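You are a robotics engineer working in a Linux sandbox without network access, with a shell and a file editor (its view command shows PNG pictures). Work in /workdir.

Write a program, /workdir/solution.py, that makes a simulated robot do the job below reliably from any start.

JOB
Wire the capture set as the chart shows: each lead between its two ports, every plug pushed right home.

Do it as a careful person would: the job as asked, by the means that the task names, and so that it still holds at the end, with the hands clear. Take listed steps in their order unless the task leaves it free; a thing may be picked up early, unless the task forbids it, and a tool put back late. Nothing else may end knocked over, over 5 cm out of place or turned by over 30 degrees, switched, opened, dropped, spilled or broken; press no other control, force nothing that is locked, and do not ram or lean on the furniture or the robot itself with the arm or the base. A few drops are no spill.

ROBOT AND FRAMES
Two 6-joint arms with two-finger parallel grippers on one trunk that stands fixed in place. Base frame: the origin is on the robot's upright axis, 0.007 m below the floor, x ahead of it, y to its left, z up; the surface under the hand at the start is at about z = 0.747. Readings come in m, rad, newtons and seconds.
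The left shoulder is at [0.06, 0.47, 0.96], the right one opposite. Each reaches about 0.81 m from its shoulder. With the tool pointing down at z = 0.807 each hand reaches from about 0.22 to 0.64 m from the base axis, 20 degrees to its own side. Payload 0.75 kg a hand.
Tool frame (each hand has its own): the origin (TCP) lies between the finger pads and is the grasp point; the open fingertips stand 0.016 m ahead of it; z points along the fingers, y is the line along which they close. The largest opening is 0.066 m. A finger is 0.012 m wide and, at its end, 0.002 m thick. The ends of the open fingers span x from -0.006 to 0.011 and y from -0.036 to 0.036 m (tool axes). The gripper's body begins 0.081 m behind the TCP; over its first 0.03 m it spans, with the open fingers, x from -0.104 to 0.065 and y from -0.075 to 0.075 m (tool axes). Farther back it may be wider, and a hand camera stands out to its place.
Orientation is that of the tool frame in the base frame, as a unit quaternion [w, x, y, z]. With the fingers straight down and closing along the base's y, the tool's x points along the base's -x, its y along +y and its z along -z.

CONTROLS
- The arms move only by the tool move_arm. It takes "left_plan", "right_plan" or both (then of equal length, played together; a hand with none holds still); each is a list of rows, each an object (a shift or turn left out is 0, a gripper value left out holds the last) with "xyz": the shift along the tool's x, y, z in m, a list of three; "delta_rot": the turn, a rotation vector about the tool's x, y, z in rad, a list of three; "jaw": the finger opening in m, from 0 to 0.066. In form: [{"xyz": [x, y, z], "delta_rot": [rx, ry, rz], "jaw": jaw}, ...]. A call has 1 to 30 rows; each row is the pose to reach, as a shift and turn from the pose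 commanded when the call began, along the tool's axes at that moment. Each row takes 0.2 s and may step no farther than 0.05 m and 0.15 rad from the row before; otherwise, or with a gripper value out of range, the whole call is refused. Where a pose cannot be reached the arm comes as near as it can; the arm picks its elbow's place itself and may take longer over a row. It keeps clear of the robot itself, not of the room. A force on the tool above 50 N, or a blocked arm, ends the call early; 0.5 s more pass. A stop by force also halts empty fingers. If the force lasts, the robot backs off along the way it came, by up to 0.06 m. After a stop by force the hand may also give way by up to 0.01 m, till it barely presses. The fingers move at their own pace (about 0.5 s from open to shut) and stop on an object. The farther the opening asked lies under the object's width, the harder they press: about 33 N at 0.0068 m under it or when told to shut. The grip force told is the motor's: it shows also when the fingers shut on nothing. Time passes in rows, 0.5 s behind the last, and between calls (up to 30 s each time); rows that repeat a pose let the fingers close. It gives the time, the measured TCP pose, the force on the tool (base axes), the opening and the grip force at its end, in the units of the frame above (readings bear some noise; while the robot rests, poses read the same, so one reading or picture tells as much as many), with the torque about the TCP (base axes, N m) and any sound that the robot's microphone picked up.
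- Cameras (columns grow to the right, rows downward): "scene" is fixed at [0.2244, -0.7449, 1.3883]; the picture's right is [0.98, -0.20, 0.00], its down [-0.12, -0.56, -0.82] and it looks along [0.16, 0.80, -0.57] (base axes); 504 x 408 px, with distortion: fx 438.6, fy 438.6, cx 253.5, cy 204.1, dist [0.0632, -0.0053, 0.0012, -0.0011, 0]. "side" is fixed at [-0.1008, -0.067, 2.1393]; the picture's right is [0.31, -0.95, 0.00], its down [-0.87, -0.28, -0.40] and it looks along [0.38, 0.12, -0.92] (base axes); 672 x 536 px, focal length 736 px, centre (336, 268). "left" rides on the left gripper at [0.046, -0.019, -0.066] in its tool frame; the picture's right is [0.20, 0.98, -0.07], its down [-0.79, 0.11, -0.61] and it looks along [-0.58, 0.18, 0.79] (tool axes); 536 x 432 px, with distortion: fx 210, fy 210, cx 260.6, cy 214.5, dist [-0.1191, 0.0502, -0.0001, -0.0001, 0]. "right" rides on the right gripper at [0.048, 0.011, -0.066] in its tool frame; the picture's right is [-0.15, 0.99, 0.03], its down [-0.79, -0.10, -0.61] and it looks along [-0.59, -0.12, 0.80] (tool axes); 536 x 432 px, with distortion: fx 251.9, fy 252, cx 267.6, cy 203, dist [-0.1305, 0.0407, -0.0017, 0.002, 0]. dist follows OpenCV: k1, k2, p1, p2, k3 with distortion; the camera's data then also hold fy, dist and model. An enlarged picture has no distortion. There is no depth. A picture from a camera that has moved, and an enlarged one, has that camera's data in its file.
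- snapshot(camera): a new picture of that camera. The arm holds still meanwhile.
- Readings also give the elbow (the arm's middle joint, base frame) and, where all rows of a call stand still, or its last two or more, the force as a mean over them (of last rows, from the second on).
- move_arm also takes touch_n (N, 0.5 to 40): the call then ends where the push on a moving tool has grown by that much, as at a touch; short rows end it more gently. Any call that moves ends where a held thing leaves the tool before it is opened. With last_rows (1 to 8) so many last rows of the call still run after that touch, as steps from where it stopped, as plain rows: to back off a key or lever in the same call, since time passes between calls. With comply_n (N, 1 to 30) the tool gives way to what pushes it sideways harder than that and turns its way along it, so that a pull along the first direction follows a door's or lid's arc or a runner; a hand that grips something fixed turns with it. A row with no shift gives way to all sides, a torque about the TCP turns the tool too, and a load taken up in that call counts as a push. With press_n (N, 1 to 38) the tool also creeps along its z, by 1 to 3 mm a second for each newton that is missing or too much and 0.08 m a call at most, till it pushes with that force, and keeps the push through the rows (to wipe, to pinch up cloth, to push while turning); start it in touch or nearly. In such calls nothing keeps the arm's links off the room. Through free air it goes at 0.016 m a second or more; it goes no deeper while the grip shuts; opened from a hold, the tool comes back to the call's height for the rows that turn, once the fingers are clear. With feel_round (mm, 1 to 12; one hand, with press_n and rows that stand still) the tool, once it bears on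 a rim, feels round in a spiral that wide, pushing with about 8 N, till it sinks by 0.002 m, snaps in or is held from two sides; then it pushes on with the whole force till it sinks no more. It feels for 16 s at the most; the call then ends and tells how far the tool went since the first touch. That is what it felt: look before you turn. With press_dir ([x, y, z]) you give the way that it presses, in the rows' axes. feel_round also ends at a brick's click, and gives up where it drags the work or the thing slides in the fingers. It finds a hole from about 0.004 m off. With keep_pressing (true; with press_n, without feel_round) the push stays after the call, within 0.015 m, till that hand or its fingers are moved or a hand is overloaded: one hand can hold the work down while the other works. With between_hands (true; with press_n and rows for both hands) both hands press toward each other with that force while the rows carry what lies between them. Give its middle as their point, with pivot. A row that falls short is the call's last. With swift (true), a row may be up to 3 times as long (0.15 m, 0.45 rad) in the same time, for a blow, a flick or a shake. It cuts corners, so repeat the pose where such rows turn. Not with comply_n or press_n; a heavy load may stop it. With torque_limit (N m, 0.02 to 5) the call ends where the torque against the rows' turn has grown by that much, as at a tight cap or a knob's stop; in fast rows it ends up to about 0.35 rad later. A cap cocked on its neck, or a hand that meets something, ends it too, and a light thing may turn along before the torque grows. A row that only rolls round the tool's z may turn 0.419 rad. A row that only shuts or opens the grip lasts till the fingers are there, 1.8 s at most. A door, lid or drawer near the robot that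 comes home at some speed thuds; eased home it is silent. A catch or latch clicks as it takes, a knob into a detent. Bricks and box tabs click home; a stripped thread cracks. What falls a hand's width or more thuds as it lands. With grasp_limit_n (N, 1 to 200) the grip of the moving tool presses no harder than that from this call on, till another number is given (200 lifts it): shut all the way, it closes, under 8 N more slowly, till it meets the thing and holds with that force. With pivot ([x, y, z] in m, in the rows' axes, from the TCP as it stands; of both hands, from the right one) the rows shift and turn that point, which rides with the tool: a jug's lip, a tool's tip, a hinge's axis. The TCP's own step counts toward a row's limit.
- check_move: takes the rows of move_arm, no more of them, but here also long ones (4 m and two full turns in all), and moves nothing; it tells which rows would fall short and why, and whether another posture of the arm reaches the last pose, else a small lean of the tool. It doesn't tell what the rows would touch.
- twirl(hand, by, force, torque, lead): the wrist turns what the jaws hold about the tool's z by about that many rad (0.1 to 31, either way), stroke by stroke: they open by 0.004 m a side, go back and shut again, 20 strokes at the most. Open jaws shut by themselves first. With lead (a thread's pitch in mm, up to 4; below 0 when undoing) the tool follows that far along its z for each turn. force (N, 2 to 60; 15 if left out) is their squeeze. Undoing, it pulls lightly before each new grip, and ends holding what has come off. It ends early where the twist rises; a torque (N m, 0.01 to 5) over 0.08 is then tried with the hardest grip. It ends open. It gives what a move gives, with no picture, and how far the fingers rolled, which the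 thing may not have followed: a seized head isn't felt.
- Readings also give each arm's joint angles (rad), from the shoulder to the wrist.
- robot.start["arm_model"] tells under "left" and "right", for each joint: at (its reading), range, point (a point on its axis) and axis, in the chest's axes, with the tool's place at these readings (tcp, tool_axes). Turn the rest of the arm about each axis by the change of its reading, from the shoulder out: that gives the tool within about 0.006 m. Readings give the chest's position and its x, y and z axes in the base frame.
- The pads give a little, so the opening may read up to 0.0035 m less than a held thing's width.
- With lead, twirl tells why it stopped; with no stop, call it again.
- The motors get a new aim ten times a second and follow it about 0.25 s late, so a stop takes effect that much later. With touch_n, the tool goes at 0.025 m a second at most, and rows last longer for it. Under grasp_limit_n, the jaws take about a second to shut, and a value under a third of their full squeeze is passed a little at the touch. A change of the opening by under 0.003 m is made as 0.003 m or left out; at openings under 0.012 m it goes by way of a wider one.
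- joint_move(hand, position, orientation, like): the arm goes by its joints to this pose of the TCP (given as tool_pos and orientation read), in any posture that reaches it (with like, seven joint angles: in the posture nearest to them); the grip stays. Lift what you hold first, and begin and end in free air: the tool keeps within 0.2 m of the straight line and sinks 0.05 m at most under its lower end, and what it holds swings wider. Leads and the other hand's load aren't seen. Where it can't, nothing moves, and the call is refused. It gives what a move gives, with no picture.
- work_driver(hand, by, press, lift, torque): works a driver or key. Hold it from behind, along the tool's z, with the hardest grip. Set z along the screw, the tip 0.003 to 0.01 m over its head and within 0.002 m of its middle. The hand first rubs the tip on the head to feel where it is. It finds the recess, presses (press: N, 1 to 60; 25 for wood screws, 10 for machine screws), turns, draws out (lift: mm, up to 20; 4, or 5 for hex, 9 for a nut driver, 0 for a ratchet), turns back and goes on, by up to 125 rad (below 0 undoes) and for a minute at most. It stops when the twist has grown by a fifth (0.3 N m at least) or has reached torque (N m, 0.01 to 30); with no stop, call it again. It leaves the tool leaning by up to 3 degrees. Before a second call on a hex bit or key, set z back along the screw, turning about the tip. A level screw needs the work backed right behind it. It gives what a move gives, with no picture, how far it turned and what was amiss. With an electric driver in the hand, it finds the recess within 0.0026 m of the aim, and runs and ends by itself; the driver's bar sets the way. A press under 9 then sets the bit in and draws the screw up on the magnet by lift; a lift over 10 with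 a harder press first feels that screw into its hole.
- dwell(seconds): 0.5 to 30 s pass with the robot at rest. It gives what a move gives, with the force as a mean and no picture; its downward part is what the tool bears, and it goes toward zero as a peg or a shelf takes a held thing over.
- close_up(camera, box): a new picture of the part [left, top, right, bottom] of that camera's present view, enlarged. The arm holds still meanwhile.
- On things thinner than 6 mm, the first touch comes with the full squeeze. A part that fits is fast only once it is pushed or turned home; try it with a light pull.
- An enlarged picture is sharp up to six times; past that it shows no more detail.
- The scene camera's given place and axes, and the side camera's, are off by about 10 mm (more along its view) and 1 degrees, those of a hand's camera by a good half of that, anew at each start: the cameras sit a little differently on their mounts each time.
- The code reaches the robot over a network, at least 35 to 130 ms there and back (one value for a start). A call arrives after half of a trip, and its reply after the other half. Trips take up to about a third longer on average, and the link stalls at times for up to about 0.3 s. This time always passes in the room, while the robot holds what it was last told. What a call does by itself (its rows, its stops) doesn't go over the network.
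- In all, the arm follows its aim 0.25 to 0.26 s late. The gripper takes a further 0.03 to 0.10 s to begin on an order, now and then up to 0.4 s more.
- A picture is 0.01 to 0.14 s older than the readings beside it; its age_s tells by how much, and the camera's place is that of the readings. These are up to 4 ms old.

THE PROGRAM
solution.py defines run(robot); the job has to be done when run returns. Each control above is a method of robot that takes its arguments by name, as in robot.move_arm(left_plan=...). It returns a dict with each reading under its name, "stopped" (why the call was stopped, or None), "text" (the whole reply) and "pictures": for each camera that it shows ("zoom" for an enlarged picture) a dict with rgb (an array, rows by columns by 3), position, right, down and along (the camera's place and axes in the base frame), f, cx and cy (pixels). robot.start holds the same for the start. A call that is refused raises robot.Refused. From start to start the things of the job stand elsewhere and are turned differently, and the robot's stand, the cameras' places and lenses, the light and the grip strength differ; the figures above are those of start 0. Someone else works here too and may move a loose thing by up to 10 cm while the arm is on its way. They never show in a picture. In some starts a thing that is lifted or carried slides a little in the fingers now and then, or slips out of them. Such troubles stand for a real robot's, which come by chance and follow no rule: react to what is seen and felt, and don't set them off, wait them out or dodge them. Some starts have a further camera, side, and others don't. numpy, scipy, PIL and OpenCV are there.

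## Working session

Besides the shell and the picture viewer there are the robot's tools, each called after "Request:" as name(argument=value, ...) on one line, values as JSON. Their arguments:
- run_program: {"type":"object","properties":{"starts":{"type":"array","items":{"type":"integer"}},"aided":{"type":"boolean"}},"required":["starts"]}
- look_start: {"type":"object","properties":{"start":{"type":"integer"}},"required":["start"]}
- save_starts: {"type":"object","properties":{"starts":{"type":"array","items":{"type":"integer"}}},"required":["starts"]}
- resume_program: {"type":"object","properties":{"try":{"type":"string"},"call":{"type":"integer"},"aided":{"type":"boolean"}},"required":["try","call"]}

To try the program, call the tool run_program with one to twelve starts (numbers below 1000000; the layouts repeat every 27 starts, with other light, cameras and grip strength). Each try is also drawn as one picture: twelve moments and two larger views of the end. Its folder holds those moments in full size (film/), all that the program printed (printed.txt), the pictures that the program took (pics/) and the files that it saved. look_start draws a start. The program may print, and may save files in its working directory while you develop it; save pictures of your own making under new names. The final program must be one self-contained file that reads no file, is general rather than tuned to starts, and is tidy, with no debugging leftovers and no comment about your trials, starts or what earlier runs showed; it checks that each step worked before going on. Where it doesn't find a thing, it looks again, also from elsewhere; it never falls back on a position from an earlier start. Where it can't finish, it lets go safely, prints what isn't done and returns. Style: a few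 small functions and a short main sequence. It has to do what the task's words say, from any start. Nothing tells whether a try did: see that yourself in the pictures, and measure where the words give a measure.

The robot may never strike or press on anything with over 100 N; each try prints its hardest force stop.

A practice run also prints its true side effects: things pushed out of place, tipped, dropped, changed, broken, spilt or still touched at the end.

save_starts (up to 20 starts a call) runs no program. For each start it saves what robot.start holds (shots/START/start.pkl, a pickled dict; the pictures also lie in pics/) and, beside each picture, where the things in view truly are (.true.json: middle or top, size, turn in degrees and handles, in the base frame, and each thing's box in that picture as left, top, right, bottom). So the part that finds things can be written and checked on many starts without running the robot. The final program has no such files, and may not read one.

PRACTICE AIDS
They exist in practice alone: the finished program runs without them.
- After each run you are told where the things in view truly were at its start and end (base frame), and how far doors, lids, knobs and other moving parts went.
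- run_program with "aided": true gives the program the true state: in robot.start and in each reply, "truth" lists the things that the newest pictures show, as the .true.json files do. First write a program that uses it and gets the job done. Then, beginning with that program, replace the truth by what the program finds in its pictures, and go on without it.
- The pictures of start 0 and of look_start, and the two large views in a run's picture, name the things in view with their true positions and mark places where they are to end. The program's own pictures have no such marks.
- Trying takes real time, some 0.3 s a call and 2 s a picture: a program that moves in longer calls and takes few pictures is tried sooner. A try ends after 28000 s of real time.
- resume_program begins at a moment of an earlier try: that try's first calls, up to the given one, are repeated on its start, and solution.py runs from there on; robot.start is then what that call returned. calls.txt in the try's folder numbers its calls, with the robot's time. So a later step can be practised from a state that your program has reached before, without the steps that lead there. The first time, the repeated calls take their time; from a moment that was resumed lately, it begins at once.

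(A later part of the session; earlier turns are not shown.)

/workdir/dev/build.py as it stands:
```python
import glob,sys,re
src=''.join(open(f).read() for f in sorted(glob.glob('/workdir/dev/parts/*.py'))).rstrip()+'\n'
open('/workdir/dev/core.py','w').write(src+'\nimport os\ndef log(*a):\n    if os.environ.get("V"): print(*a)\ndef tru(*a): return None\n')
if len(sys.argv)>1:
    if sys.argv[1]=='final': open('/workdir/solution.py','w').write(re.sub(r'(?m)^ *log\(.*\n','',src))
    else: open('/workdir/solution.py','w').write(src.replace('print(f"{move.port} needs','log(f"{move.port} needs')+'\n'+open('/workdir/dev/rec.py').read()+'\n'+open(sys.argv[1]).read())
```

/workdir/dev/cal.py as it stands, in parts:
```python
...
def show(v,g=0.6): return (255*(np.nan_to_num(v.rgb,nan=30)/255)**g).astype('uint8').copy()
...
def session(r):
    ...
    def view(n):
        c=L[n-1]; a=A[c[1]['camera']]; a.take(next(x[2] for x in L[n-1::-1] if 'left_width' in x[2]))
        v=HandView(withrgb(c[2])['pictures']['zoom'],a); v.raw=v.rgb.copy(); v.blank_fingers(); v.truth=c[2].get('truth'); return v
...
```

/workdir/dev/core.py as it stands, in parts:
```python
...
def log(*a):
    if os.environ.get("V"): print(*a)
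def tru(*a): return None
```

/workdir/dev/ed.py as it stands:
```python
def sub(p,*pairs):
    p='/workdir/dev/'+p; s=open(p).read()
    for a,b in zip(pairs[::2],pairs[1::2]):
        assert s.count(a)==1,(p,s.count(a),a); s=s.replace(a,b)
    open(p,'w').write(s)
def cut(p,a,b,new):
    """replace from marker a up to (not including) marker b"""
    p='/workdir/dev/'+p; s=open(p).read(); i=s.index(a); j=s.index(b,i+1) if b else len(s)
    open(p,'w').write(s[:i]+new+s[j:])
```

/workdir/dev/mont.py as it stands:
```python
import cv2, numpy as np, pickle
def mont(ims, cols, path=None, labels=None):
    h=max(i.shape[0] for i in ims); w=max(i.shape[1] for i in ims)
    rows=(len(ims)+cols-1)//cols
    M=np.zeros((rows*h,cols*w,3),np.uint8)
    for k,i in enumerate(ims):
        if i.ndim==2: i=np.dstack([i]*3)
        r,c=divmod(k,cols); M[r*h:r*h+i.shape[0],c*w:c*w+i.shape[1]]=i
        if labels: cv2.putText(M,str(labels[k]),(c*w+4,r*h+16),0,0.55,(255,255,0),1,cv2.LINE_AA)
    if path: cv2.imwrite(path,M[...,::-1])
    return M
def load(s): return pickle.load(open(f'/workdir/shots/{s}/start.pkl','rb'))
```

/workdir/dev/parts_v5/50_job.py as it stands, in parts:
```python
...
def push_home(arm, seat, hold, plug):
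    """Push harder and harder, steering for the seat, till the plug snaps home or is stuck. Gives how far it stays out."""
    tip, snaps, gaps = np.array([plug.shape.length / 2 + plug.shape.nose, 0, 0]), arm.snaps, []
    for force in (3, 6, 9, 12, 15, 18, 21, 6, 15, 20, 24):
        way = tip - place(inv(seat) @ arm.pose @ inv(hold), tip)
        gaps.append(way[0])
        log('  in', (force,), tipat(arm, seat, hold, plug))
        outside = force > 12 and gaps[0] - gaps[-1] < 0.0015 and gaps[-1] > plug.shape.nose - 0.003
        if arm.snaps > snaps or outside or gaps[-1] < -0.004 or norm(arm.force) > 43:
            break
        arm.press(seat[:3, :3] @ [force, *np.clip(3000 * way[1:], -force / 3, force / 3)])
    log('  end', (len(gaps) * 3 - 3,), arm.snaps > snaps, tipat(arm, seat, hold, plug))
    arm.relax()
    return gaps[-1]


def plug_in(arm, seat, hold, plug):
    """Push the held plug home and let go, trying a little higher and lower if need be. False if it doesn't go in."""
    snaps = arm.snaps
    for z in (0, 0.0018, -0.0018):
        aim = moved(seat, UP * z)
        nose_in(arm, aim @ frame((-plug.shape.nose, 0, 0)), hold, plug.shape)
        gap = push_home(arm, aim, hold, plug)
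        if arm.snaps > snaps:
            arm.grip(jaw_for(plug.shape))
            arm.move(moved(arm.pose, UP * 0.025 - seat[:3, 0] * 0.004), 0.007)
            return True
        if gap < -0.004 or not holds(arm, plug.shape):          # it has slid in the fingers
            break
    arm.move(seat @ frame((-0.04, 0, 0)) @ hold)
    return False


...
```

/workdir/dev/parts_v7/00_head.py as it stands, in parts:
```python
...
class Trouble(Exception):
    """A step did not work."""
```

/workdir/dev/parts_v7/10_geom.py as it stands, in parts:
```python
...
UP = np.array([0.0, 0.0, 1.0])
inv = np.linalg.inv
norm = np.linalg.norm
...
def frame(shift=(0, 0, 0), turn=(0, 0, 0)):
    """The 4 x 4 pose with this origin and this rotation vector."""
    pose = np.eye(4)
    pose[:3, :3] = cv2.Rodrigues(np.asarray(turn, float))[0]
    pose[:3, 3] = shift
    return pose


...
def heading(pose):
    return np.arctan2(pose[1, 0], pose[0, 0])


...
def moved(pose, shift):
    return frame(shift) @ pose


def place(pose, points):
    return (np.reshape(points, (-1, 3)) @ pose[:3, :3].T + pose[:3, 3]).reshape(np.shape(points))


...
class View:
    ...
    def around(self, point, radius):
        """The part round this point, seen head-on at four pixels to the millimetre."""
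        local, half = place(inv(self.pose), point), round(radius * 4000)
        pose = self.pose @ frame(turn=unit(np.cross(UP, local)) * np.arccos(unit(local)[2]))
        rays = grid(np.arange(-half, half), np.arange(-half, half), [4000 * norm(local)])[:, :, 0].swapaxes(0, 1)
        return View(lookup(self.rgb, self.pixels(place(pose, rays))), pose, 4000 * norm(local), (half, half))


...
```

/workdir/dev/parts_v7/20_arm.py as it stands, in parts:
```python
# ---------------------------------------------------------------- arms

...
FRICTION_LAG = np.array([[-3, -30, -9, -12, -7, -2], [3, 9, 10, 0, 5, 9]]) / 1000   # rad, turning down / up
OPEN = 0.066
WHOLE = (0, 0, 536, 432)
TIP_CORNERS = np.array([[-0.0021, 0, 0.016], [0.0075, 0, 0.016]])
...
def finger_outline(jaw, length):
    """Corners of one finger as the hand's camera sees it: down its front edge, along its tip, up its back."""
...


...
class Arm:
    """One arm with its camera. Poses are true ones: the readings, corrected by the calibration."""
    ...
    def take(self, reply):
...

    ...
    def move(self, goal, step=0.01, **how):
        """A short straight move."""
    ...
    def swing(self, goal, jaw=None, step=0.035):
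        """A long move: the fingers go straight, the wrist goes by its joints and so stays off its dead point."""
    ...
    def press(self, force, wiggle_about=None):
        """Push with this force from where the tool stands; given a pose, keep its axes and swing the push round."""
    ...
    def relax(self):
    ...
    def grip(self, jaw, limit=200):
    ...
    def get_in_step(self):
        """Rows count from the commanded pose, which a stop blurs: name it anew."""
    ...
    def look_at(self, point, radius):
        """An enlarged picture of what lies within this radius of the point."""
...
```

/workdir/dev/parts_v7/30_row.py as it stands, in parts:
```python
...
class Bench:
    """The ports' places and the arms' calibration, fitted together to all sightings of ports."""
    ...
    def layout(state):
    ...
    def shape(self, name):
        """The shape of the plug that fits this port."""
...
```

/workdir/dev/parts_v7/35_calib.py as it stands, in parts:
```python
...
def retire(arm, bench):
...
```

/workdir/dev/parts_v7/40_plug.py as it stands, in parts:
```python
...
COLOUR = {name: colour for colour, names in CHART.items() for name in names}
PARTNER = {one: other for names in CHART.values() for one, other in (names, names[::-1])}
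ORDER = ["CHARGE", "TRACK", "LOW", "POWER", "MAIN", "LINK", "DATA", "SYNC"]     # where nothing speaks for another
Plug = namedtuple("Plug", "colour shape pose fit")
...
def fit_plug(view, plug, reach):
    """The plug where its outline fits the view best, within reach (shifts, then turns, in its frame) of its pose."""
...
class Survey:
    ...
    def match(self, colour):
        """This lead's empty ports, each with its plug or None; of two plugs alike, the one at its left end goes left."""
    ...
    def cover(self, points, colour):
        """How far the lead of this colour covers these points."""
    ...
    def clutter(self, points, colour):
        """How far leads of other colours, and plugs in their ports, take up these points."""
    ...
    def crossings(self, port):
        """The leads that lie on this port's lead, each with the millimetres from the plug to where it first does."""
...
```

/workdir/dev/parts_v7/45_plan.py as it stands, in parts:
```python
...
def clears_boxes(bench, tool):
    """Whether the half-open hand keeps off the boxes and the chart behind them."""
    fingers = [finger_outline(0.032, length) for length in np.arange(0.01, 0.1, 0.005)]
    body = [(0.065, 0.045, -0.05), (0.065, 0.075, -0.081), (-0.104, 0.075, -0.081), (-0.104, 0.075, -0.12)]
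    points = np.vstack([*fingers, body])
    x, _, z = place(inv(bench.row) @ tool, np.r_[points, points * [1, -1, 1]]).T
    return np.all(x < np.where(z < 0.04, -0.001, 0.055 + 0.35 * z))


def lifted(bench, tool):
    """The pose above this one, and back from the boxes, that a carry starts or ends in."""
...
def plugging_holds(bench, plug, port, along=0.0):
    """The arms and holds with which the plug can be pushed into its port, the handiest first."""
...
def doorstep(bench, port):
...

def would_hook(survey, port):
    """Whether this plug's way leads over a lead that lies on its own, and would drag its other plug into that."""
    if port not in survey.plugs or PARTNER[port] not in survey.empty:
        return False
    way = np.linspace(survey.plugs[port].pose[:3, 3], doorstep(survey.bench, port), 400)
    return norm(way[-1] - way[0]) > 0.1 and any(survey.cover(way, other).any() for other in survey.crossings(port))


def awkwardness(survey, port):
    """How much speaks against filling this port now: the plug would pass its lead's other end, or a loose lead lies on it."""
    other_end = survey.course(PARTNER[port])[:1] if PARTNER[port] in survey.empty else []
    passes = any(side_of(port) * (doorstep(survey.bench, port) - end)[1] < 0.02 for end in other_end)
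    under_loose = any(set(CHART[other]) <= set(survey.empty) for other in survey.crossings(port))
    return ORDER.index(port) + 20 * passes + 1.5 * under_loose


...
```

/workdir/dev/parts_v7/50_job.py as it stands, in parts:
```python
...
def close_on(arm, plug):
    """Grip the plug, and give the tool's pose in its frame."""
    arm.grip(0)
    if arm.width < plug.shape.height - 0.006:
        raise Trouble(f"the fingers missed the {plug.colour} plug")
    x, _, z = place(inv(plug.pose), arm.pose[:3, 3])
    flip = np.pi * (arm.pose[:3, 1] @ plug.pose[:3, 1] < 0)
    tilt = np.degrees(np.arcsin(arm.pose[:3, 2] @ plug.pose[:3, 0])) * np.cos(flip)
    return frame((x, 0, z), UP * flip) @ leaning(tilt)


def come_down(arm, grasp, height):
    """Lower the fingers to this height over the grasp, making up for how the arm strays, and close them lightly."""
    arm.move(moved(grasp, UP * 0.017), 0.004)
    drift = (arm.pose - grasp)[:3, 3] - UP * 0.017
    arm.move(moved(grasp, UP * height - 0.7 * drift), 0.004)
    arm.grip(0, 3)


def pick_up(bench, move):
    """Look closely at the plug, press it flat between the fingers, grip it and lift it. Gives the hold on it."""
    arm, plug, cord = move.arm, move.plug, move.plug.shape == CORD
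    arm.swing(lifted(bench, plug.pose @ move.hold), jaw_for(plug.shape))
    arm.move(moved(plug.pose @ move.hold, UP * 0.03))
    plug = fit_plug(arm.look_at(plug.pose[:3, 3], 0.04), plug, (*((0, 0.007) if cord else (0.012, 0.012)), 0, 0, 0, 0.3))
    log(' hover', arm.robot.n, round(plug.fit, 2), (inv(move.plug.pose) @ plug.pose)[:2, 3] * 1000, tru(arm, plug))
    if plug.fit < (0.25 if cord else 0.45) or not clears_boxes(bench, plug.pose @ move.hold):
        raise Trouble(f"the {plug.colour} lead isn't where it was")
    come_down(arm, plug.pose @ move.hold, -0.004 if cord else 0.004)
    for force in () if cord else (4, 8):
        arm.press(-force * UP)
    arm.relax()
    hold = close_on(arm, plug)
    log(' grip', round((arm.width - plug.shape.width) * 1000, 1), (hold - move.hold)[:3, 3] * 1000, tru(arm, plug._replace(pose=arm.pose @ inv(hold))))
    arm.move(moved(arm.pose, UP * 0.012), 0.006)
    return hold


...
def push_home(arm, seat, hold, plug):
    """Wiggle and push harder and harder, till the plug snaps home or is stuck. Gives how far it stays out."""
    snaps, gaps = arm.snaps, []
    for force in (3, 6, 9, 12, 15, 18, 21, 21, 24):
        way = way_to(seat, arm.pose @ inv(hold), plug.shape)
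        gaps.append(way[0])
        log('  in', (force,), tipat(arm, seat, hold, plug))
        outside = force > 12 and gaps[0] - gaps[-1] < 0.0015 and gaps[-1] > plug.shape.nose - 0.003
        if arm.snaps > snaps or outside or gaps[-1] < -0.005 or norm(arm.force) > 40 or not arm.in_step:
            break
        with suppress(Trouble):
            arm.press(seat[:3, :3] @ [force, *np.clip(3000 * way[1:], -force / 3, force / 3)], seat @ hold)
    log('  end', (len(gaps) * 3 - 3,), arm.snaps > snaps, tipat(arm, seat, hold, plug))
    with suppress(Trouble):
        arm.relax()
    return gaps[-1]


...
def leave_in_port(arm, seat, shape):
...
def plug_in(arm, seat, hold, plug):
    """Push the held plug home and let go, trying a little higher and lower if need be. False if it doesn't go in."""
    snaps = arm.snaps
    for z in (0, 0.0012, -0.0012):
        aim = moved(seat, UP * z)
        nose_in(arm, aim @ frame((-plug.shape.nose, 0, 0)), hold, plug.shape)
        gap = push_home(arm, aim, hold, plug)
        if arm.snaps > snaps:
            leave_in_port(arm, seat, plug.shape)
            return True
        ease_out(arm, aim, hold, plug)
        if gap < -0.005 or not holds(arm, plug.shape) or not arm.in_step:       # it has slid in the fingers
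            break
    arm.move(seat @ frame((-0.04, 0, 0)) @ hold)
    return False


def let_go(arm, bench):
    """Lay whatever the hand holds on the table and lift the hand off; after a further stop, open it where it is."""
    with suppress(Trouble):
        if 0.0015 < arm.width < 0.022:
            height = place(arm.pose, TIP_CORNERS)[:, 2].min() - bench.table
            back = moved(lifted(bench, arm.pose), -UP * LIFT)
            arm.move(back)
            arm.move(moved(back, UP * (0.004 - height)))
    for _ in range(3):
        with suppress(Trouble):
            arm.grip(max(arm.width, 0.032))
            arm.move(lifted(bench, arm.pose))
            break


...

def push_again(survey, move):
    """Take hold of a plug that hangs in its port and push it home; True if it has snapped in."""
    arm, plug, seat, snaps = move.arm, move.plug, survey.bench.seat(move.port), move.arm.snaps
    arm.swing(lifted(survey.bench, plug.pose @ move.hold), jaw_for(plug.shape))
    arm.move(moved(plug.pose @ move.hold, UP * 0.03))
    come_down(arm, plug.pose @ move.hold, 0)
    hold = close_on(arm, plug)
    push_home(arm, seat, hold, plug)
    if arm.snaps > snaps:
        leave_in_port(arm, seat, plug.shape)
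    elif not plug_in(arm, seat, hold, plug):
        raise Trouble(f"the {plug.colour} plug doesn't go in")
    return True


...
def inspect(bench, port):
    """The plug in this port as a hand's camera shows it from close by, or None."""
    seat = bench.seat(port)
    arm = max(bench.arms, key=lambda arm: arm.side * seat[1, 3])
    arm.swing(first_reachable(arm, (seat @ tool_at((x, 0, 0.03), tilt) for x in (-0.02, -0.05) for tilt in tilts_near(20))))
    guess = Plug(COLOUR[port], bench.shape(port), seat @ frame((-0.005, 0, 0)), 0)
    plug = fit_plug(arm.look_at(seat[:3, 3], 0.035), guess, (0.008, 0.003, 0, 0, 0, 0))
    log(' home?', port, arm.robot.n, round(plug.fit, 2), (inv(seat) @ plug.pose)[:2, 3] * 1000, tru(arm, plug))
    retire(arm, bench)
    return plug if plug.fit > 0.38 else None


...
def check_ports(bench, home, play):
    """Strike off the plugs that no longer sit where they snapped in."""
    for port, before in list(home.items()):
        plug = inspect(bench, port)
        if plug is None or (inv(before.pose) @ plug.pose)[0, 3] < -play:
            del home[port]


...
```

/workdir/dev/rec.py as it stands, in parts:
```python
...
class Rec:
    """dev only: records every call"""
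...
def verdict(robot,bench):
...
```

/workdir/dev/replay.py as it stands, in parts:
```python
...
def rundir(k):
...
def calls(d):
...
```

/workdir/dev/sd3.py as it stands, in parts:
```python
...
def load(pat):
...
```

View /workdir/view/a.png

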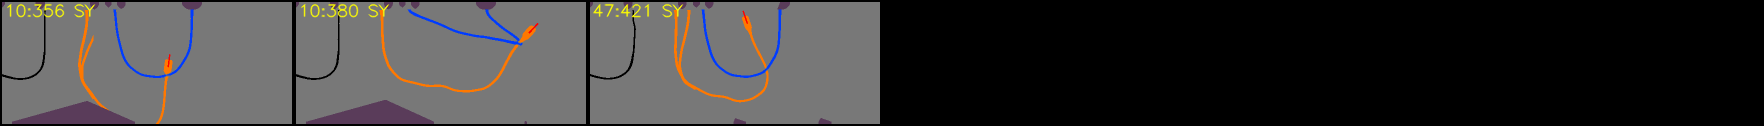

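```bash
cd /workdir/dev; python3 - <<'E'
from ed import *
cut('parts/45_plan.py','def would_hook','def awkwardness','''def would_hook(survey, port):
    """Whether carrying this plug would drag along a lead that lies on its boot, or drag its other plug into one."""
    pose = survey.plugs[port].pose
    way = np.linspace(pose[:3, 3], doorstep(survey.bench, port), 400)
    on_boot = survey.clutter(place(pose, np.linspace((-0.01, 0, 0), (-0.027, 0, 0), 18)), COLOUR[port]).any()
    in_the_way = any(survey.cover(way, other).any() for other in survey.crossings(port))
    return norm(way[-1] - way[0]) > 0.1 and (on_boot or (in_the_way and PARTNER[port] in survey.empty))


''')
sub('parts/45_plan.py','finger_outline(0.032, length)','finger_outline(HALF_OPEN, length)')
sub('parts/20_arm.py','OPEN = 0.066\n','OPEN, HALF_OPEN = 0.066, 0.032\n')
sub('parts/50_job.py','''    """Grip the plug, and give the tool's pose in its frame."""
''','''    """Grip the plug, lightly at first, and give the tool's pose in its frame."""
    arm.grip(0, 3)
''',
'''making up for how the arm strays, and close them lightly."""''','''making up for how the arm strays."""''',
'''0.7 * drift), 0.004)
    arm.grip(0, 3)
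''','''0.7 * drift), 0.004)
''',
'''    come_down(arm, plug.pose @ move.hold, -0.004 if cord else 0.004)
    for force in () if cord else (4, 8):
''','''    come_down(arm, plug.pose @ move.hold, 0.002 if cord else 0.004)
    if not cord:
        arm.grip(0, 3)
    for force in (4, 8):
''','gaps[-1] < -0.005','gaps[-1] < -0.004','gap < -0.005','gap < -0.004','max(arm.width, 0.032)','max(arm.width, HALF_OPEN)')
cut('parts/50_job.py','def push_again','# ------------','''def grip_in_port(arm, bench, seat, hold, plug):
    """Grip a plug that is in its port, square to that. Gives the hold on it."""
    square = plug._replace(pose=seat @ frame(((inv(seat) @ plug.pose)[0, 3], 0, 0)))
    arm.swing(lifted(bench, square.pose @ hold), HALF_OPEN)
    arm.move(moved(square.pose @ hold, UP * 0.03))
    come_down(arm, square.pose @ hold, 0)
    return close_on(arm, square)


def push_again(survey, move):
    """Take hold of a plug that hangs in its port and push it home; True if it has snapped in."""
    arm, plug, seat, snaps = move.arm, move.plug, survey.bench.seat(move.port), move.arm.snaps
    hold = grip_in_port(arm, survey.bench, seat, move.hold, plug)
    push_home(arm, seat, hold, plug)
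    if arm.snaps > snaps:
        leave_in_port(arm, seat, plug.shape)
    elif not plug_in(arm, seat, hold, plug):
        raise Trouble(f"the {plug.colour} plug doesn't go in")
    return True


def straighten(bench, port, plug):
    """Press a plug straight that its lead has pulled askew in its port."""
    seat = bench.seat(port)
    for arm, hold in plugging_holds(bench, plug, port, -0.003)[:1]:
        with suppress(Trouble):
            hold = grip_in_port(arm, bench, seat, hold, plug)
            for force in (4, 8):
                arm.press(force * seat[:3, 0], seat @ hold)
            arm.relax()
        leave_in_port(arm, seat, plug.shape)
        retire(arm, bench)


''')
sub('parts/50_job.py','''    plug = fit_plug(arm.look_at(seat[:3, 3], 0.035), guess, (0.008, 0.003, 0, 0, 0, 0))
''','''    view = arm.look_at(seat[:3, 3], 0.035)
    plug = fit_plug(view, guess, (0.008, 0.003, 0, 0, 0, 0.3))
''','''round(plug.fit, 2), (inv(seat) @ plug.pose)[:2, 3] * 1000, tru(arm, plug))''','''round(plug.fit, 2), (inv(seat) @ plug.pose)[:2, 3] * 1000, tru(arm, plug), 'yaw', round(np.degrees(heading(inv(seat) @ plug.pose))))''',
'''    """Strike off the plugs that no longer sit where they snapped in."""
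    for port, before in list(home.items()):
        plug = inspect(bench, port)
''','''    """Straighten the plugs that sit askew, and strike off those that no longer sit where they snapped in."""
    for port, before in list(home.items()):
        plug = inspect(bench, port)
        if plug and abs(heading(inv(bench.seat(port)) @ plug.pose)) > 0.13:
            log(' ! straighten', port)
            straighten(bench, port, plug)
            plug = inspect(bench, port)
''')
E
python3 build.py; cat cal.py | head -40
cat > an23.py <<'E'
# inspect fits with and without yaw
from cal import *
import re,glob,sys
out=[]
for d in sorted(glob.glob('/workdir/runs/02[0-37]_*')):
    run=d.split('/')[-1]
    try: B,view,L,lg=session(run)
    except Exception as e: continue
    for l in open(d+'/log.txt'):
        m=re.match(r' home\? (\w+) (\d+) (\S+) .*T\[(.*)\] a(\S+)',l)
        if not m: continue
        port,n,f=m[1],int(m[2]),float(m[3])
        if f>0.75 and not run.startswith('027'): continue
        seat=B.seat(port); g=Plug(COLOUR[port],B.shape(port),seat@frame((-0.005,0,0)),0)
        try: p=fit_plug(view(n),g,(0.008,0.003,0,0,0,0.3))
        except Exception as e: continue
        out.append((f,p.fit,norm(list(map(float,m[4].split())))<16,float(m[5]),np.degrees(heading(inv(seat)@p.pose)),run,port,n))
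E_=[o for o in out if not o[2]]; F=[o for o in out if o[2]]
print('empty',len(E_),sorted('%.2f'%o[1] for o in E_)[-12:]); print('full',len(F),sorted('%.2f'%o[1] for o in F)[:12])
print([('%s %s %d'%o[5:],'%.2f %.2f true %d seen %d'%(o[0],o[1],o[3],o[4])) for o in F if abs(o[3])>5 or abs(o[4])>5])
E
time python3 an23.py
```

```text
from core import *
from replay import *
import os,sys
np.set_printoptions(precision=1,suppress=True,linewidth=200)
def show(v,g=0.6): return (255*(np.nan_to_num(v.rgb,nan=30)/255)**g).astype('uint8').copy()
def dots(im,P,ok=None,r=1.2):
    for i,p in enumerate(P): cv2.circle(im,tuple(np.round(np.clip(p,-1e4,1e4)*16).astype(int)),int(r*16),(0,255,0) if ok is None or ok[i] else (255,0,255),-1,cv2.LINE_AA,4)
    return im
def calibrated(d):
    """replays the calibration of exp2"""
    st,C=calls(d)
    class R: start=st
    A={h:Arm(R,h) for h in ('left','right')}; B=Bench(list(A.values())); good={'left':0,'right':0}; V=[]; T=None
    for n,kw,r in C:
        if n=='snapshot': T=r['truth']; continue
        if n!='close_up':
            for a in A.values(): a.take(r)
            continue
        a=A[kw['camera']]; v=HandView(withrgb(r)['pictures']['zoom'],a)
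        if a.tips_seen is None: a.find_fingers(v); continue
        v.blank_fingers()
        if T: V.append(v)
        elif good[a.name]<2:
            row=find_row(v); good[a.name]+= row is not None and len(B.learn(v,0.015,row))>=3
        else: B.learn(v,0.02 if kw['box'][2]-kw['box'][0]>500 else 0.008)
    for a in A.values(): a.robot=None
    return A,B,V,T
if __name__=='__main__':
    for s in (0,1,2,12,13,17):
        o=calibrated(rundir('010_start%d'%s)); pickle.dump(o,open('/tmp/cal%d.pkl'%s,'wb')); B=o[1]
        print(s,B.state[[0,1,2,12,13,14,28]]*1000,round(B.misses(B.state).std(),2),round(B.table,4),min(t['foot_top_z'][0] for t in o[3] if 'plug' in t['name']),B.state[29:].reshape(-1,3).T*1000)
def session(r):
    d=rundir(r); st,L=calls(d); state,tips=pickle.load(open(d+'/state.pkl','rb'))
    class R: start=st
    A={h:Arm(R,h) for h in ('left','right')}; B=Bench(list(A.values())); B.state[:len(state)]=state; B.row,B.spots=B.layout(B.state)
    for arm,own,t in zip(B.arms,state[:24].reshape(2,12),tips): arm.offsets,arm.mount,arm.tips_seen=own[:6],arm.told_mount@frame(own[6:9],own[9:]),t
    def view(n):
        c=L[n-1]; a=A[c[1]['camera']]; a.take(next(x[2] for x in L[n-1::-1] if 'left_width' in x[2]))
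        v=HandView(withrgb(c[2])['pictures']['zoom'],a); v.raw=v.rgb.copy(); v.blank_fingers(); v.truth=c[2].get('truth'); return v
    return B,view,L,open(d+'/log.txt').read().split('\n')
empty 3 ['0.16', '0.25', '0.37']
full 225 ['0.51', '0.52', '0.53', '0.53', '0.54', '0.54', '0.54', '0.55', '0.55', '0.55', '0.55', '0.56']
[('027_start39 CHARGE 398', '0.71 0.94 true 6 seen 5'), ('027_start48 CHARGE 428', '0.50 0.93 true 14 seen 13')]
real	0m9.783s
user	0m17.873s
sys	0m0.769s
```

```bash
cd /workdir/dev; cat > an24.py <<'E'
from cal import *
import re,glob,sys,collections
from mont import mont
full=collections.defaultdict(list); empty=collections.defaultdict(list); ims=[]
for d in sorted(glob.glob('/workdir/runs/02[367]_*')):
    run=d.split('/')[-1]; B,view,L,lg=session(run)
    first=int(next(l for l in lg if l.startswith('==')).split()[1])
    def fit(n,port):
        g=Plug(COLOUR[port],B.shape(port),B.seat(port)@frame((-0.005,0,0)),0); v=view(n)
        return fit_plug(v,g,(0.008,0.003,0,0,0,0.3)).fit,fit_plug(v,g,(0.008,0.003,0,0,0,0)).fit,run,n,port
    for n in range(8,first-4):
        if L[n-1][0]=='close_up':
            v=view(n)
            for port in ORDER:
                if norm(place(inv(B.port(port)),v.arm.pose[:3,3])-(-0.035,0,0.014))<0.012: empty[port].append(fit(n,port))
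    for l in lg:
        m=re.match(r' home\? (\w+) (\d+) (\S+)',l)
        if m and float(m[3])>.38: full[m[1]].append(fit(int(m[2]),m[1]))
for p in ORDER: print(p,len(empty[p]),'empty',['%.2f/%.2f'%e[:2] for e in sorted(empty[p])[-3:]],'full',['%.2f/%.2f'%e[:2] for e in sorted(full[p])[:3]])
sel=sorted(sum(full.values(),[]))[:4]+sorted(sum(empty.values(),[]))[-2:]
for f,_,run,n,port in sel:
    B,view,L,lg=session(run); ims.append(show(view(n).around(B.seat(port)[:3,3],0.035)))
mont(ims,6,'/workdir/view/a.png',['%s %.2f'%(s[4],s[0]) for s in sel])
E
time python3 an24.py
```

```text
CHARGE 21 empty ['0.25/0.24', '0.26/0.25', '0.26/0.24'] full ['0.91/0.91', '0.92/0.91', '0.92/0.92']
TRACK 31 empty ['0.04/0.03', '0.05/0.04', '0.11/0.10'] full ['0.91/0.90', '0.92/0.89', '0.92/0.91']
LOW 21 empty ['0.26/0.22', '0.26/0.21', '0.27/0.23'] full ['0.92/0.92', '0.93/0.93', '0.94/0.93']
POWER 21 empty ['0.31/0.31', '0.31/0.31', '0.32/0.32'] full ['0.55/0.54', '0.58/0.57', '0.59/0.58']
MAIN 21 empty ['0.30/0.28', '0.30/0.27', '0.31/0.28'] full ['0.51/0.51', '0.52/0.52', '0.53/0.53']
LINK 33 empty ['0.05/0.05', '0.07/0.06', '0.20/0.03'] full ['0.89/0.89', '0.90/0.90', '0.90/0.90']
DATA 21 empty ['0.06/0.06', '0.11/0.09', '0.15/0.11'] full ['0.91/0.91', '0.92/0.92', '0.92/0.91']
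SYNC 21 empty ['0.03/0.02', '0.03/0.02', '0.04/0.04'] full ['0.88/0.88', '0.88/0.88', '0.89/0.89']
real	0m35.564s
user	1m2.680s
sys	0m3.972s
```

View /workdir/view/a.png

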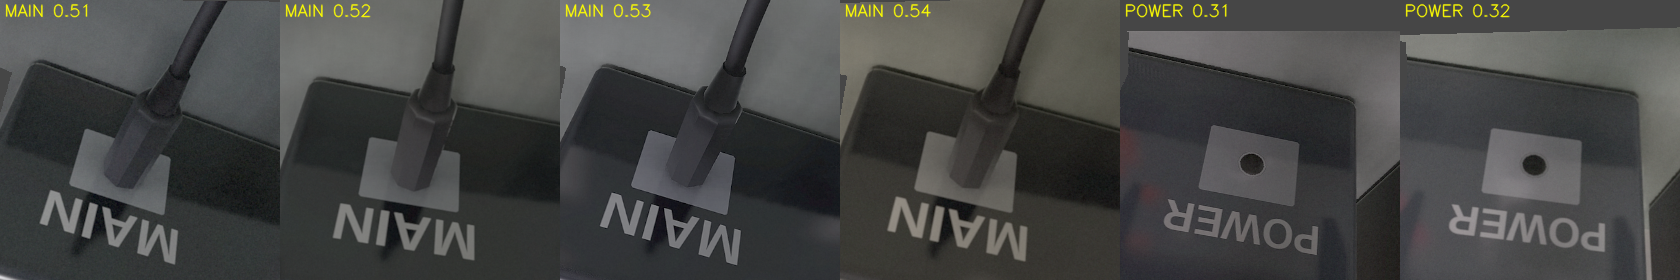

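```bash
cd /workdir/dev; python3 - <<'E'
from ed import *
sub('parts/50_job.py','plug.fit > 0.38','plug.fit > 0.42','''    view = arm.look_at(seat[:3, 3], 0.035)
    plug = fit_plug(view, guess,''','''    plug = fit_plug(arm.look_at(seat[:3, 3], 0.035), guess,''')
E
cat > mkres.py <<'E'
# mkres.py run 'body' : harness for resume_program
import sys,pickle,base64,zlib
from replay import *
d=rundir(sys.argv[1]); st=pickle.load(open(d+'/calls.pkl','rb')); st['pictures']={k:{a:b for a,b in p.items() if a!='rgb'} for k,p in st['pictures'].items()}
blob=base64.b64encode(zlib.compress(pickle.dumps((st,pickle.load(open(d+'/state.pkl','rb'))))))
open('res.py','w').write('''import base64,zlib
def run(robot):
    robot=Rec(robot); now=robot.start
    robot.start,(state,tips)=pickle.loads(zlib.decompress(base64.b64decode(%r)))
    bench=Bench([Arm(robot,'left'),Arm(robot,'right')]); bench.state=state; bench.row,bench.spots=bench.layout(state)
    for arm,own,t in zip(bench.arms,state[:24].reshape(2,12),tips):
        arm.offsets,arm.mount,arm.tips_seen=own[:6],arm.told_mount@frame(own[6:9],own[9:]),t
        arm.take(now); arm.command=arm.read; arm.get_in_step()
    %s
    log(verdict(robot,bench))
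'''%(blob,sys.argv[2]))
E
python3 mkres.py 027_start48 "home={'CHARGE':inspect(bench,'CHARGE')}; check_ports(bench,home,0.004); print(list(home)); straighten(bench,'POWER',inspect(bench,'POWER')); inspect(bench,'POWER'); straighten(bench,'LINK',inspect(bench,'LINK')); inspect(bench,'LINK')"; python3 build.py res.py; sed -n 424,427p ../runs/027_start48/calls.txt | cut -c1-100
```

```text
424 844.9 s move_arm
425 845.0 s close_up
426 849.2 s move_arm
427 853.1 s move_arm
```

Request:
resume_program(try="027_start48", call=426, aided=true)

```text
start 48: the program ran to its end; ended at 997 s after 61 calls; force stops 0; side effects: none; picture: runs/028_start48/film.png
truly, at the start (base frame, m): black lead middle [0.298, 0.334, 0.742]; black plug middle [0.371, 0.416, 0.746], turned -72.0 degrees; black plug middle [0.406, 0.311, 0.746], turned -72.0 degrees; white lead middle [0.279, 0.139, 0.743]; white plug middle [0.377, 0.195, 0.744], turned -92.0 degrees; white plug middle [0.373, 0.075, 0.745], turned -92.0 degrees; orange lead middle [0.245, 0.009, 0.742]; orange plug middle [0.36, 0.114, 0.745], turned -93.0 degrees; orange plug middle [0.348, -0.106, 0.744], turned -93.0 degrees; blue lead middle [0.303, -0.279, 0.742]; blue plug middle [0.417, -0.263, 0.746], turned -113.0 degrees; blue plug middle [0.37, -0.373, 0.746], turned -113.0 degrees; wiring chart middle [0.663, 0.29, 0.898], turned -91.0 degrees; tea tray leaflet middle [0.664, -0.205, 0.877], turned 89.0 degrees
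truly, at the end (base frame, m): black lead middle [0.352, 0.137, 0.755]; black plug middle [0.446, 0.178, 0.772], turned -90.0 degrees; black plug middle [0.445, 0.081, 0.771], turned -91.0 degrees; white lead middle [0.353, 0.303, 0.755]; white plug middle [0.449, 0.368, 0.77], turned -91.0 degrees; white plug middle [0.447, 0.247, 0.772], turned -90.0 degrees; orange lead middle [0.352, -0.176, 0.755]; orange plug middle [0.443, -0.023, 0.771], turned -90.0 degrees; orange plug middle [0.441, -0.337, 0.77], turned -91.0 degrees; blue lead middle [0.35, -0.153, 0.754]; blue plug middle [0.446, -0.075, 0.772], turned -91.0 degrees; blue plug middle [0.444, -0.22, 0.771], turned -90.0 degrees
['CHARGE']
```

```bash
cd /workdir/dev; python3 - <<'E'
from ed import *
sub('parts/50_job.py','plug.pose)) > 0.13:','plug.pose)) > 0.1:')
E
python3 build.py none.py; python3 -c "print([(l+27*k) for l,k in zip((1,4,7,17,22,26,2,5,6,11),range(4,14))])"
```

```text
[109, 139, 169, 206, 238, 269, 272, 302, 330, 362]
```

Request:
run_program(starts=[109,139,169,206,238,269,272,302,330,362], aided=true)

```text
start 109: the program ran to its end; ended at 1039 s after 511 calls; force stops 0; side effects: none; picture: runs/029_start109/film.png
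truly, at the start (base frame, m): black lead middle [0.284, 0.356, 0.733]; black plug middle [0.391, 0.385, 0.736], turned -105.0 degrees; black plug middle [0.362, 0.279, 0.736], turned -105.0 degrees; white lead middle [0.263, 0.109, 0.732]; white plug middle [0.316, 0.208, 0.734], turned -60.0 degrees; white plug middle [0.377, 0.105, 0.735], turned -59.0 degrees; orange lead middle [0.346, 0.033, 0.734]; orange plug middle [0.468, 0.128, 0.735], turned -96.0 degrees; orange plug middle [0.44, -0.09, 0.734], turned -97.0 degrees; blue lead middle [0.314, -0.028, 0.733]; blue plug middle [0.429, -0.011, 0.737], turned -111.0 degrees; blue plug middle [0.381, -0.121, 0.737], turned -113.0 degrees; wiring chart middle [0.677, 0.443, 0.898], turned -84.0 degrees; tea tray leaflet middle [0.735, -0.049, 0.861], turned 96.0 degrees
truly, at the end (base frame, m): black lead middle [0.385, 0.251, 0.746]; black plug middle [0.474, 0.306, 0.762], turned -84.0 degrees; black plug middle [0.483, 0.209, 0.762], turned -84.0 degrees; white lead middle [0.368, 0.425, 0.746]; white plug middle [0.458, 0.495, 0.76], turned -84.0 degrees; white plug middle [0.467, 0.375, 0.762], turned -84.0 degrees; orange lead middle [0.43, -0.048, 0.745]; orange plug middle [0.495, 0.106, 0.762], turned -84.0 degrees; orange plug middle [0.531, -0.206, 0.761], turned -84.0 degrees; blue lead middle [0.416, -0.027, 0.745]; blue plug middle [0.503, 0.055, 0.762], turned -84.0 degrees; blue plug middle [0.519, -0.09, 0.762], turned -84.0 degrees
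All leads are plugged in.

start 139: the program ran to its end; ended at 993 s after 487 calls; force stops 0; side effects: none; picture: runs/029_start139/film.png
truly, at the start (base frame, m): black lead middle [0.339, 0.35, 0.738]; black plug middle [0.427, 0.42, 0.741], turned -76.0 degrees; black plug middle [0.438, 0.317, 0.741], turned -78.0 degrees; white lead middle [0.353, 0.261, 0.739]; white plug middle [0.462, 0.255, 0.739], turned -126.0 degrees; white plug middle [0.401, 0.155, 0.74], turned -127.0 degrees; orange lead middle [0.367, 0.067, 0.737]; orange plug middle [0.499, 0.149, 0.74], turned -104.0 degrees; orange plug middle [0.447, -0.064, 0.739], turned -104.0 degrees; blue lead middle [0.285, -0.16, 0.737]; blue plug middle [0.39, -0.113, 0.741], turned -97.0 degrees; blue plug middle [0.375, -0.232, 0.741], turned -97.0 degrees; wiring chart middle [0.722, 0.321, 0.894], turned -90.0 degrees; tea tray leaflet middle [0.731, -0.174, 0.863], turned 90.0 degrees
truly, at the end (base frame, m): black lead middle [0.415, 0.173, 0.749]; black plug middle [0.507, 0.205, 0.767], turned -89.0 degrees; black plug middle [0.506, 0.108, 0.767], turned -90.0 degrees; white lead middle [0.425, 0.302, 0.754]; white plug middle [0.507, 0.395, 0.765], turned -90.0 degrees; white plug middle [0.506, 0.274, 0.766], turned -89.0 degrees; orange lead middle [0.419, -0.151, 0.75]; orange plug middle [0.507, 0.003, 0.766], turned -89.0 degrees; orange plug middle [0.509, -0.31, 0.766], turned -90.0 degrees; blue lead middle [0.415, -0.122, 0.748]; blue plug middle [0.511, -0.048, 0.766], turned -89.0 degrees; blue plug middle [0.51, -0.193, 0.767], turned -90.0 degrees
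All leads are plugged in.

start 169: the program ran to its end; ended at 893 s after 458 calls; force stops 0; side effects: none; picture: runs/029_start169/film.png
truly, at the start (base frame, m): black lead middle [0.281, 0.225, 0.75]; black plug middle [0.371, 0.288, 0.752], turned -87.0 degrees; black plug middle [0.381, 0.177, 0.752], turned -85.0 degrees; white lead middle [0.299, 0.208, 0.748]; white plug middle [0.413, 0.223, 0.751], turned -115.0 degrees; white plug middle [0.361, 0.114, 0.751], turned -112.0 degrees; orange lead middle [0.311, -0.103, 0.749]; orange plug middle [0.42, 0.008, 0.751], turned -90.0 degrees; orange plug middle [0.42, -0.212, 0.751], turned -90.0 degrees; blue lead middle [0.273, -0.136, 0.749]; blue plug middle [0.389, -0.131, 0.753], turned -119.0 degrees; blue plug middle [0.331, -0.236, 0.753], turned -118.0 degrees; tea tray leaflet middle [0.683, -0.208, 0.881], turned 83.0 degrees
truly, at the end (base frame, m): black lead middle [0.402, 0.145, 0.762]; black plug middle [0.499, 0.175, 0.778], turned -96.0 degrees; black plug middle [0.488, 0.079, 0.778], turned -96.0 degrees; white lead middle [0.418, 0.315, 0.762]; white plug middle [0.519, 0.364, 0.777], turned -96.0 degrees; white plug middle [0.505, 0.245, 0.778], turned -97.0 degrees; orange lead middle [0.377, -0.165, 0.761]; orange plug middle [0.477, -0.024, 0.778], turned -96.0 degrees; orange plug middle [0.443, -0.337, 0.778], turned -96.0 degrees; blue lead middle [0.371, -0.138, 0.761]; blue plug middle [0.474, -0.077, 0.778], turned -95.0 degrees; blue plug middle [0.458, -0.221, 0.778], turned -96.0 degrees
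All leads are plugged in.

start 206: the program ran to its end; ended at 1164 s after 594 calls; force stops 0; side effects: none; picture: runs/029_start206/film.png
truly, at the start (base frame, m): black lead middle [0.322, 0.322, 0.742]; black plug middle [0.356, 0.428, 0.743], turned -49.0 degrees; black plug middle [0.428, 0.345, 0.743], turned -48.0 degrees; white lead middle [0.286, 0.211, 0.74]; white plug middle [0.384, 0.238, 0.743], turned -116.0 degrees; white plug middle [0.373, 0.14, 0.742], turned -97.0 degrees; orange lead middle [0.347, 0.013, 0.739]; orange plug middle [0.457, 0.143, 0.742], turned -91.0 degrees; orange plug middle [0.453, -0.077, 0.742], turned -91.0 degrees; blue lead middle [0.314, -0.189, 0.74]; blue plug middle [0.429, -0.179, 0.744], turned -116.0 degrees; blue plug middle [0.376, -0.287, 0.744], turned -116.0 degrees; wiring chart middle [0.674, 0.397, 0.897], turned -81.0 degrees; tea tray leaflet middle [0.733, -0.085, 0.864], turned 100.0 degrees
truly, at the end (base frame, m): black lead middle [0.415, 0.175, 0.757]; black plug middle [0.485, 0.157, 0.769], turned -83.0 degrees; black plug middle [0.474, 0.254, 0.77], turned -82.0 degrees; white lead middle [0.365, 0.384, 0.752]; white plug middle [0.453, 0.443, 0.768], turned -85.0 degrees; white plug middle [0.466, 0.323, 0.768], turned -83.0 degrees; orange lead middle [0.425, -0.119, 0.752]; orange plug middle [0.498, 0.054, 0.769], turned -83.0 degrees; orange plug middle [0.534, -0.257, 0.769], turned -84.0 degrees; blue lead middle [0.421, -0.086, 0.752]; blue plug middle [0.507, 0.003, 0.769], turned -83.0 degrees; blue plug middle [0.523, -0.141, 0.769], turned -83.0 degrees
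All leads are plugged in.

start 238: the program ran to its end; ended at 878 s after 450 calls; force stops 0; side effects: none; picture: runs/029_start238/film.png
truly, at the start (base frame, m): black lead middle [0.266, 0.366, 0.743]; black plug middle [0.36, 0.422, 0.747], turned -90.0 degrees; black plug middle [0.362, 0.311, 0.747], turned -88.0 degrees; white lead middle [0.332, 0.289, 0.744]; white plug middle [0.432, 0.342, 0.745], turned -92.0 degrees; white plug middle [0.425, 0.222, 0.746], turned -94.0 degrees; orange lead middle [0.26, 0.147, 0.741]; orange plug middle [0.359, 0.266, 0.746], turned -85.0 degrees; orange plug middle [0.377, 0.047, 0.745], turned -84.0 degrees; blue lead middle [0.273, -0.075, 0.742]; blue plug middle [0.371, -0.013, 0.747], turned -89.0 degrees; blue plug middle [0.373, -0.133, 0.747], turned -89.0 degrees; wiring chart middle [0.678, 0.461, 0.91], turned -85.0 degrees
truly, at the end (base frame, m): black lead middle [0.382, 0.278, 0.756]; black plug middle [0.472, 0.329, 0.773], turned -86.0 degrees; black plug middle [0.481, 0.232, 0.773], turned -85.0 degrees; white lead middle [0.394, 0.41, 0.765]; white plug middle [0.458, 0.518, 0.772], turned -84.0 degrees; white plug middle [0.467, 0.398, 0.772], turned -85.0 degrees; orange lead middle [0.413, -0.033, 0.759]; orange plug middle [0.489, 0.128, 0.772], turned -84.0 degrees; orange plug middle [0.517, -0.184, 0.771], turned -85.0 degrees; blue lead middle [0.407, -0.004, 0.755]; blue plug middle [0.496, 0.077, 0.772], turned -85.0 degrees; blue plug middle [0.508, -0.067, 0.772], turned -85.0 degrees
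All leads are plugged in.

start 269: the program ran to its end; ended at 1211 s after 579 calls; force stops 1, the hardest at 50 N; side effects: none; picture: runs/029_start269/film.png
truly, at the start (base frame, m): black lead middle [0.28, 0.27, 0.749]; black plug middle [0.368, 0.336, 0.755], turned -84.0 degrees; black plug middle [0.381, 0.227, 0.755], turned -84.0 degrees; white lead middle [0.389, 0.14, 0.753]; white plug middle [0.472, 0.202, 0.754], turned -94.0 degrees; white plug middle [0.496, 0.069, 0.754], turned -100.0 degrees; orange lead middle [0.355, 0.105, 0.751]; orange plug middle [0.507, 0.134, 0.754], turned -124.0 degrees; orange plug middle [0.382, -0.047, 0.754], turned -124.0 degrees; blue lead middle [0.29, -0.249, 0.751]; blue plug middle [0.352, -0.151, 0.756], turned -63.0 degrees; blue plug middle [0.406, -0.259, 0.756], turned -63.0 degrees; wiring chart middle [0.758, 0.366, 0.918], turned -91.0 degrees
truly, at the end (base frame, m): black lead middle [0.443, 0.208, 0.764]; black plug middle [0.539, 0.255, 0.781], turned -91.0 degrees; black plug middle [0.537, 0.158, 0.78], turned -91.0 degrees; white lead middle [0.447, 0.385, 0.765]; white plug middle [0.543, 0.445, 0.78], turned -91.0 degrees; white plug middle [0.54, 0.325, 0.781], turned -91.0 degrees; orange lead middle [0.445, -0.098, 0.76]; orange plug middle [0.535, 0.054, 0.781], turned -91.0 degrees; orange plug middle [0.529, -0.259, 0.78], turned -91.0 degrees; blue lead middle [0.443, -0.086, 0.768]; blue plug middle [0.537, 0.002, 0.781], turned -91.0 degrees; blue plug middle [0.534, -0.143, 0.781], turned -91.0 degrees
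All leads are plugged in.

start 272: the program ran to its end; ended at 853 s after 423 calls; force stops 0; side effects: none; picture: runs/029_start272/film.png
truly, at the start (base frame, m): black lead middle [0.302, 0.327, 0.747]; black plug middle [0.391, 0.391, 0.751], turned -84.0 degrees; black plug middle [0.402, 0.282, 0.751], turned -84.0 degrees; white lead middle [0.351, 0.224, 0.747]; white plug middle [0.468, 0.245, 0.749], turned -117.0 degrees; white plug middle [0.414, 0.138, 0.75], turned -117.0 degrees; orange lead middle [0.279, -0.039, 0.747]; orange plug middle [0.401, 0.056, 0.75], turned -97.0 degrees; orange plug middle [0.372, -0.162, 0.749], turned -97.0 degrees; blue lead middle [0.253, -0.224, 0.748]; blue plug middle [0.368, -0.212, 0.752], turned -115.0 degrees; blue plug middle [0.317, -0.321, 0.752], turned -115.0 degrees
truly, at the end (base frame, m): black lead middle [0.403, 0.152, 0.761]; black plug middle [0.502, 0.19, 0.778], turned -96.0 degrees; black plug middle [0.492, 0.094, 0.777], turned -96.0 degrees; white lead middle [0.423, 0.318, 0.76]; white plug middle [0.525, 0.379, 0.775], turned -96.0 degrees; white plug middle [0.51, 0.26, 0.777], turned -96.0 degrees; orange lead middle [0.375, -0.152, 0.761]; orange plug middle [0.481, -0.01, 0.777], turned -96.0 degrees; orange plug middle [0.449, -0.322, 0.776], turned -96.0 degrees; blue lead middle [0.375, -0.139, 0.76]; blue plug middle [0.478, -0.062, 0.777], turned -95.0 degrees; blue plug middle [0.462, -0.206, 0.777], turned -95.0 degrees
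All leads are plugged in.

start 302: the program ran to its end; ended at 917 s after 452 calls; force stops 0; side effects: none; picture: runs/029_start302/film.png
truly, at the start (base frame, m): black lead middle [0.314, 0.259, 0.741]; black plug middle [0.384, 0.345, 0.745], turned -69.0 degrees; black plug middle [0.423, 0.242, 0.745], turned -69.0 degrees; white lead middle [0.345, 0.098, 0.742]; white plug middle [0.409, 0.195, 0.743], turned -67.0 degrees; white plug middle [0.457, 0.078, 0.744], turned -65.0 degrees; orange lead middle [0.338, 0.008, 0.742]; orange plug middle [0.445, 0.124, 0.744], turned -89.0 degrees; orange plug middle [0.446, -0.097, 0.743], turned -86.0 degrees; blue lead middle [0.334, -0.066, 0.741]; blue plug middle [0.451, -0.058, 0.745], turned -117.0 degrees; blue plug middle [0.394, -0.163, 0.745], turned -114.0 degrees; tea tray leaflet middle [0.726, -0.144, 0.867], turned 85.0 degrees
truly, at the end (base frame, m): black lead middle [0.437, 0.213, 0.756]; black plug middle [0.536, 0.254, 0.772], turned -95.0 degrees; black plug middle [0.527, 0.157, 0.771], turned -95.0 degrees; white lead middle [0.451, 0.387, 0.754]; white plug middle [0.551, 0.443, 0.77], turned -95.0 degrees; white plug middle [0.541, 0.323, 0.771], turned -95.0 degrees; orange lead middle [0.415, -0.096, 0.757]; orange plug middle [0.518, 0.053, 0.771], turned -92.0 degrees; orange plug middle [0.492, -0.26, 0.77], turned -94.0 degrees; blue lead middle [0.415, -0.063, 0.754]; blue plug middle [0.517, 0.002, 0.771], turned -95.0 degrees; blue plug middle [0.504, -0.143, 0.771], turned -95.0 degrees
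All leads are plugged in.

start 330: the program ran to its end; ended at 842 s after 430 calls; force stops 0; side effects: none; picture: runs/029_start330/film.png
truly, at the start (base frame, m): black lead middle [0.394, 0.429, 0.739]; black plug middle [0.501, 0.402, 0.743], turned -134.0 degrees; black plug middle [0.424, 0.323, 0.743], turned -134.0 degrees; white lead middle [0.306, 0.208, 0.739]; white plug middle [0.416, 0.237, 0.741], turned -107.0 degrees; white plug middle [0.381, 0.122, 0.742], turned -107.0 degrees; orange lead middle [0.319, -0.013, 0.74]; orange plug middle [0.455, 0.062, 0.742], turned -107.0 degrees; orange plug middle [0.392, -0.149, 0.741], turned -107.0 degrees; blue lead middle [0.306, -0.102, 0.739]; blue plug middle [0.421, -0.098, 0.743], turned -119.0 degrees; blue plug middle [0.363, -0.203, 0.743], turned -119.0 degrees; wiring chart middle [0.742, 0.3, 0.897], turned -97.0 degrees; tea tray leaflet middle [0.682, -0.193, 0.877], turned 83.0 degrees
truly, at the end (base frame, m): black lead middle [0.408, 0.179, 0.753]; black plug middle [0.507, 0.211, 0.769], turned -97.0 degrees; black plug middle [0.495, 0.114, 0.769], turned -97.0 degrees; white lead middle [0.445, 0.305, 0.761]; white plug middle [0.53, 0.398, 0.768], turned -93.0 degrees; white plug middle [0.515, 0.28, 0.769], turned -97.0 degrees; orange lead middle [0.373, -0.136, 0.755]; orange plug middle [0.482, 0.01, 0.768], turned -93.0 degrees; orange plug middle [0.446, -0.301, 0.768], turned -97.0 degrees; blue lead middle [0.376, -0.102, 0.751]; blue plug middle [0.479, -0.041, 0.769], turned -97.0 degrees; blue plug middle [0.462, -0.185, 0.769], turned -97.0 degrees
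All leads are plugged in.

start 362: the program ran to its end; ended at 1053 s after 525 calls; force stops 0; side effects: none; picture: runs/029_start362/film.png
truly, at the start (base frame, m): black lead middle [0.289, 0.245, 0.744]; black plug middle [0.393, 0.286, 0.75], turned -97.0 degrees; black plug middle [0.374, 0.175, 0.751], turned -100.0 degrees; white lead middle [0.379, 0.206, 0.747]; white plug middle [0.487, 0.238, 0.749], turned -106.0 degrees; white plug middle [0.455, 0.122, 0.749], turned -106.0 degrees; orange lead middle [0.361, -0.031, 0.748]; orange plug middle [0.501, 0.031, 0.749], turned -113.0 degrees; orange plug middle [0.417, -0.185, 0.749], turned -119.0 degrees; blue lead middle [0.364, -0.224, 0.747]; blue plug middle [0.421, -0.12, 0.751], turned -57.0 degrees; blue plug middle [0.48, -0.23, 0.751], turned -62.0 degrees
truly, at the end (base frame, m): black lead middle [0.449, 0.152, 0.76]; black plug middle [0.545, 0.202, 0.777], turned -91.0 degrees; black plug middle [0.543, 0.105, 0.776], turned -91.0 degrees; white lead middle [0.467, 0.301, 0.771]; white plug middle [0.551, 0.392, 0.775], turned -91.0 degrees; white plug middle [0.547, 0.272, 0.776], turned -91.0 degrees; orange lead middle [0.447, -0.154, 0.763]; orange plug middle [0.539, 0.001, 0.776], turned -91.0 degrees; orange plug middle [0.535, -0.313, 0.775], turned -91.0 degrees; blue lead middle [0.445, -0.122, 0.759]; blue plug middle [0.542, -0.051, 0.776], turned -91.0 degrees; blue plug middle [0.539, -0.196, 0.776], turned -92.0 degrees
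All leads are plugged in.
```

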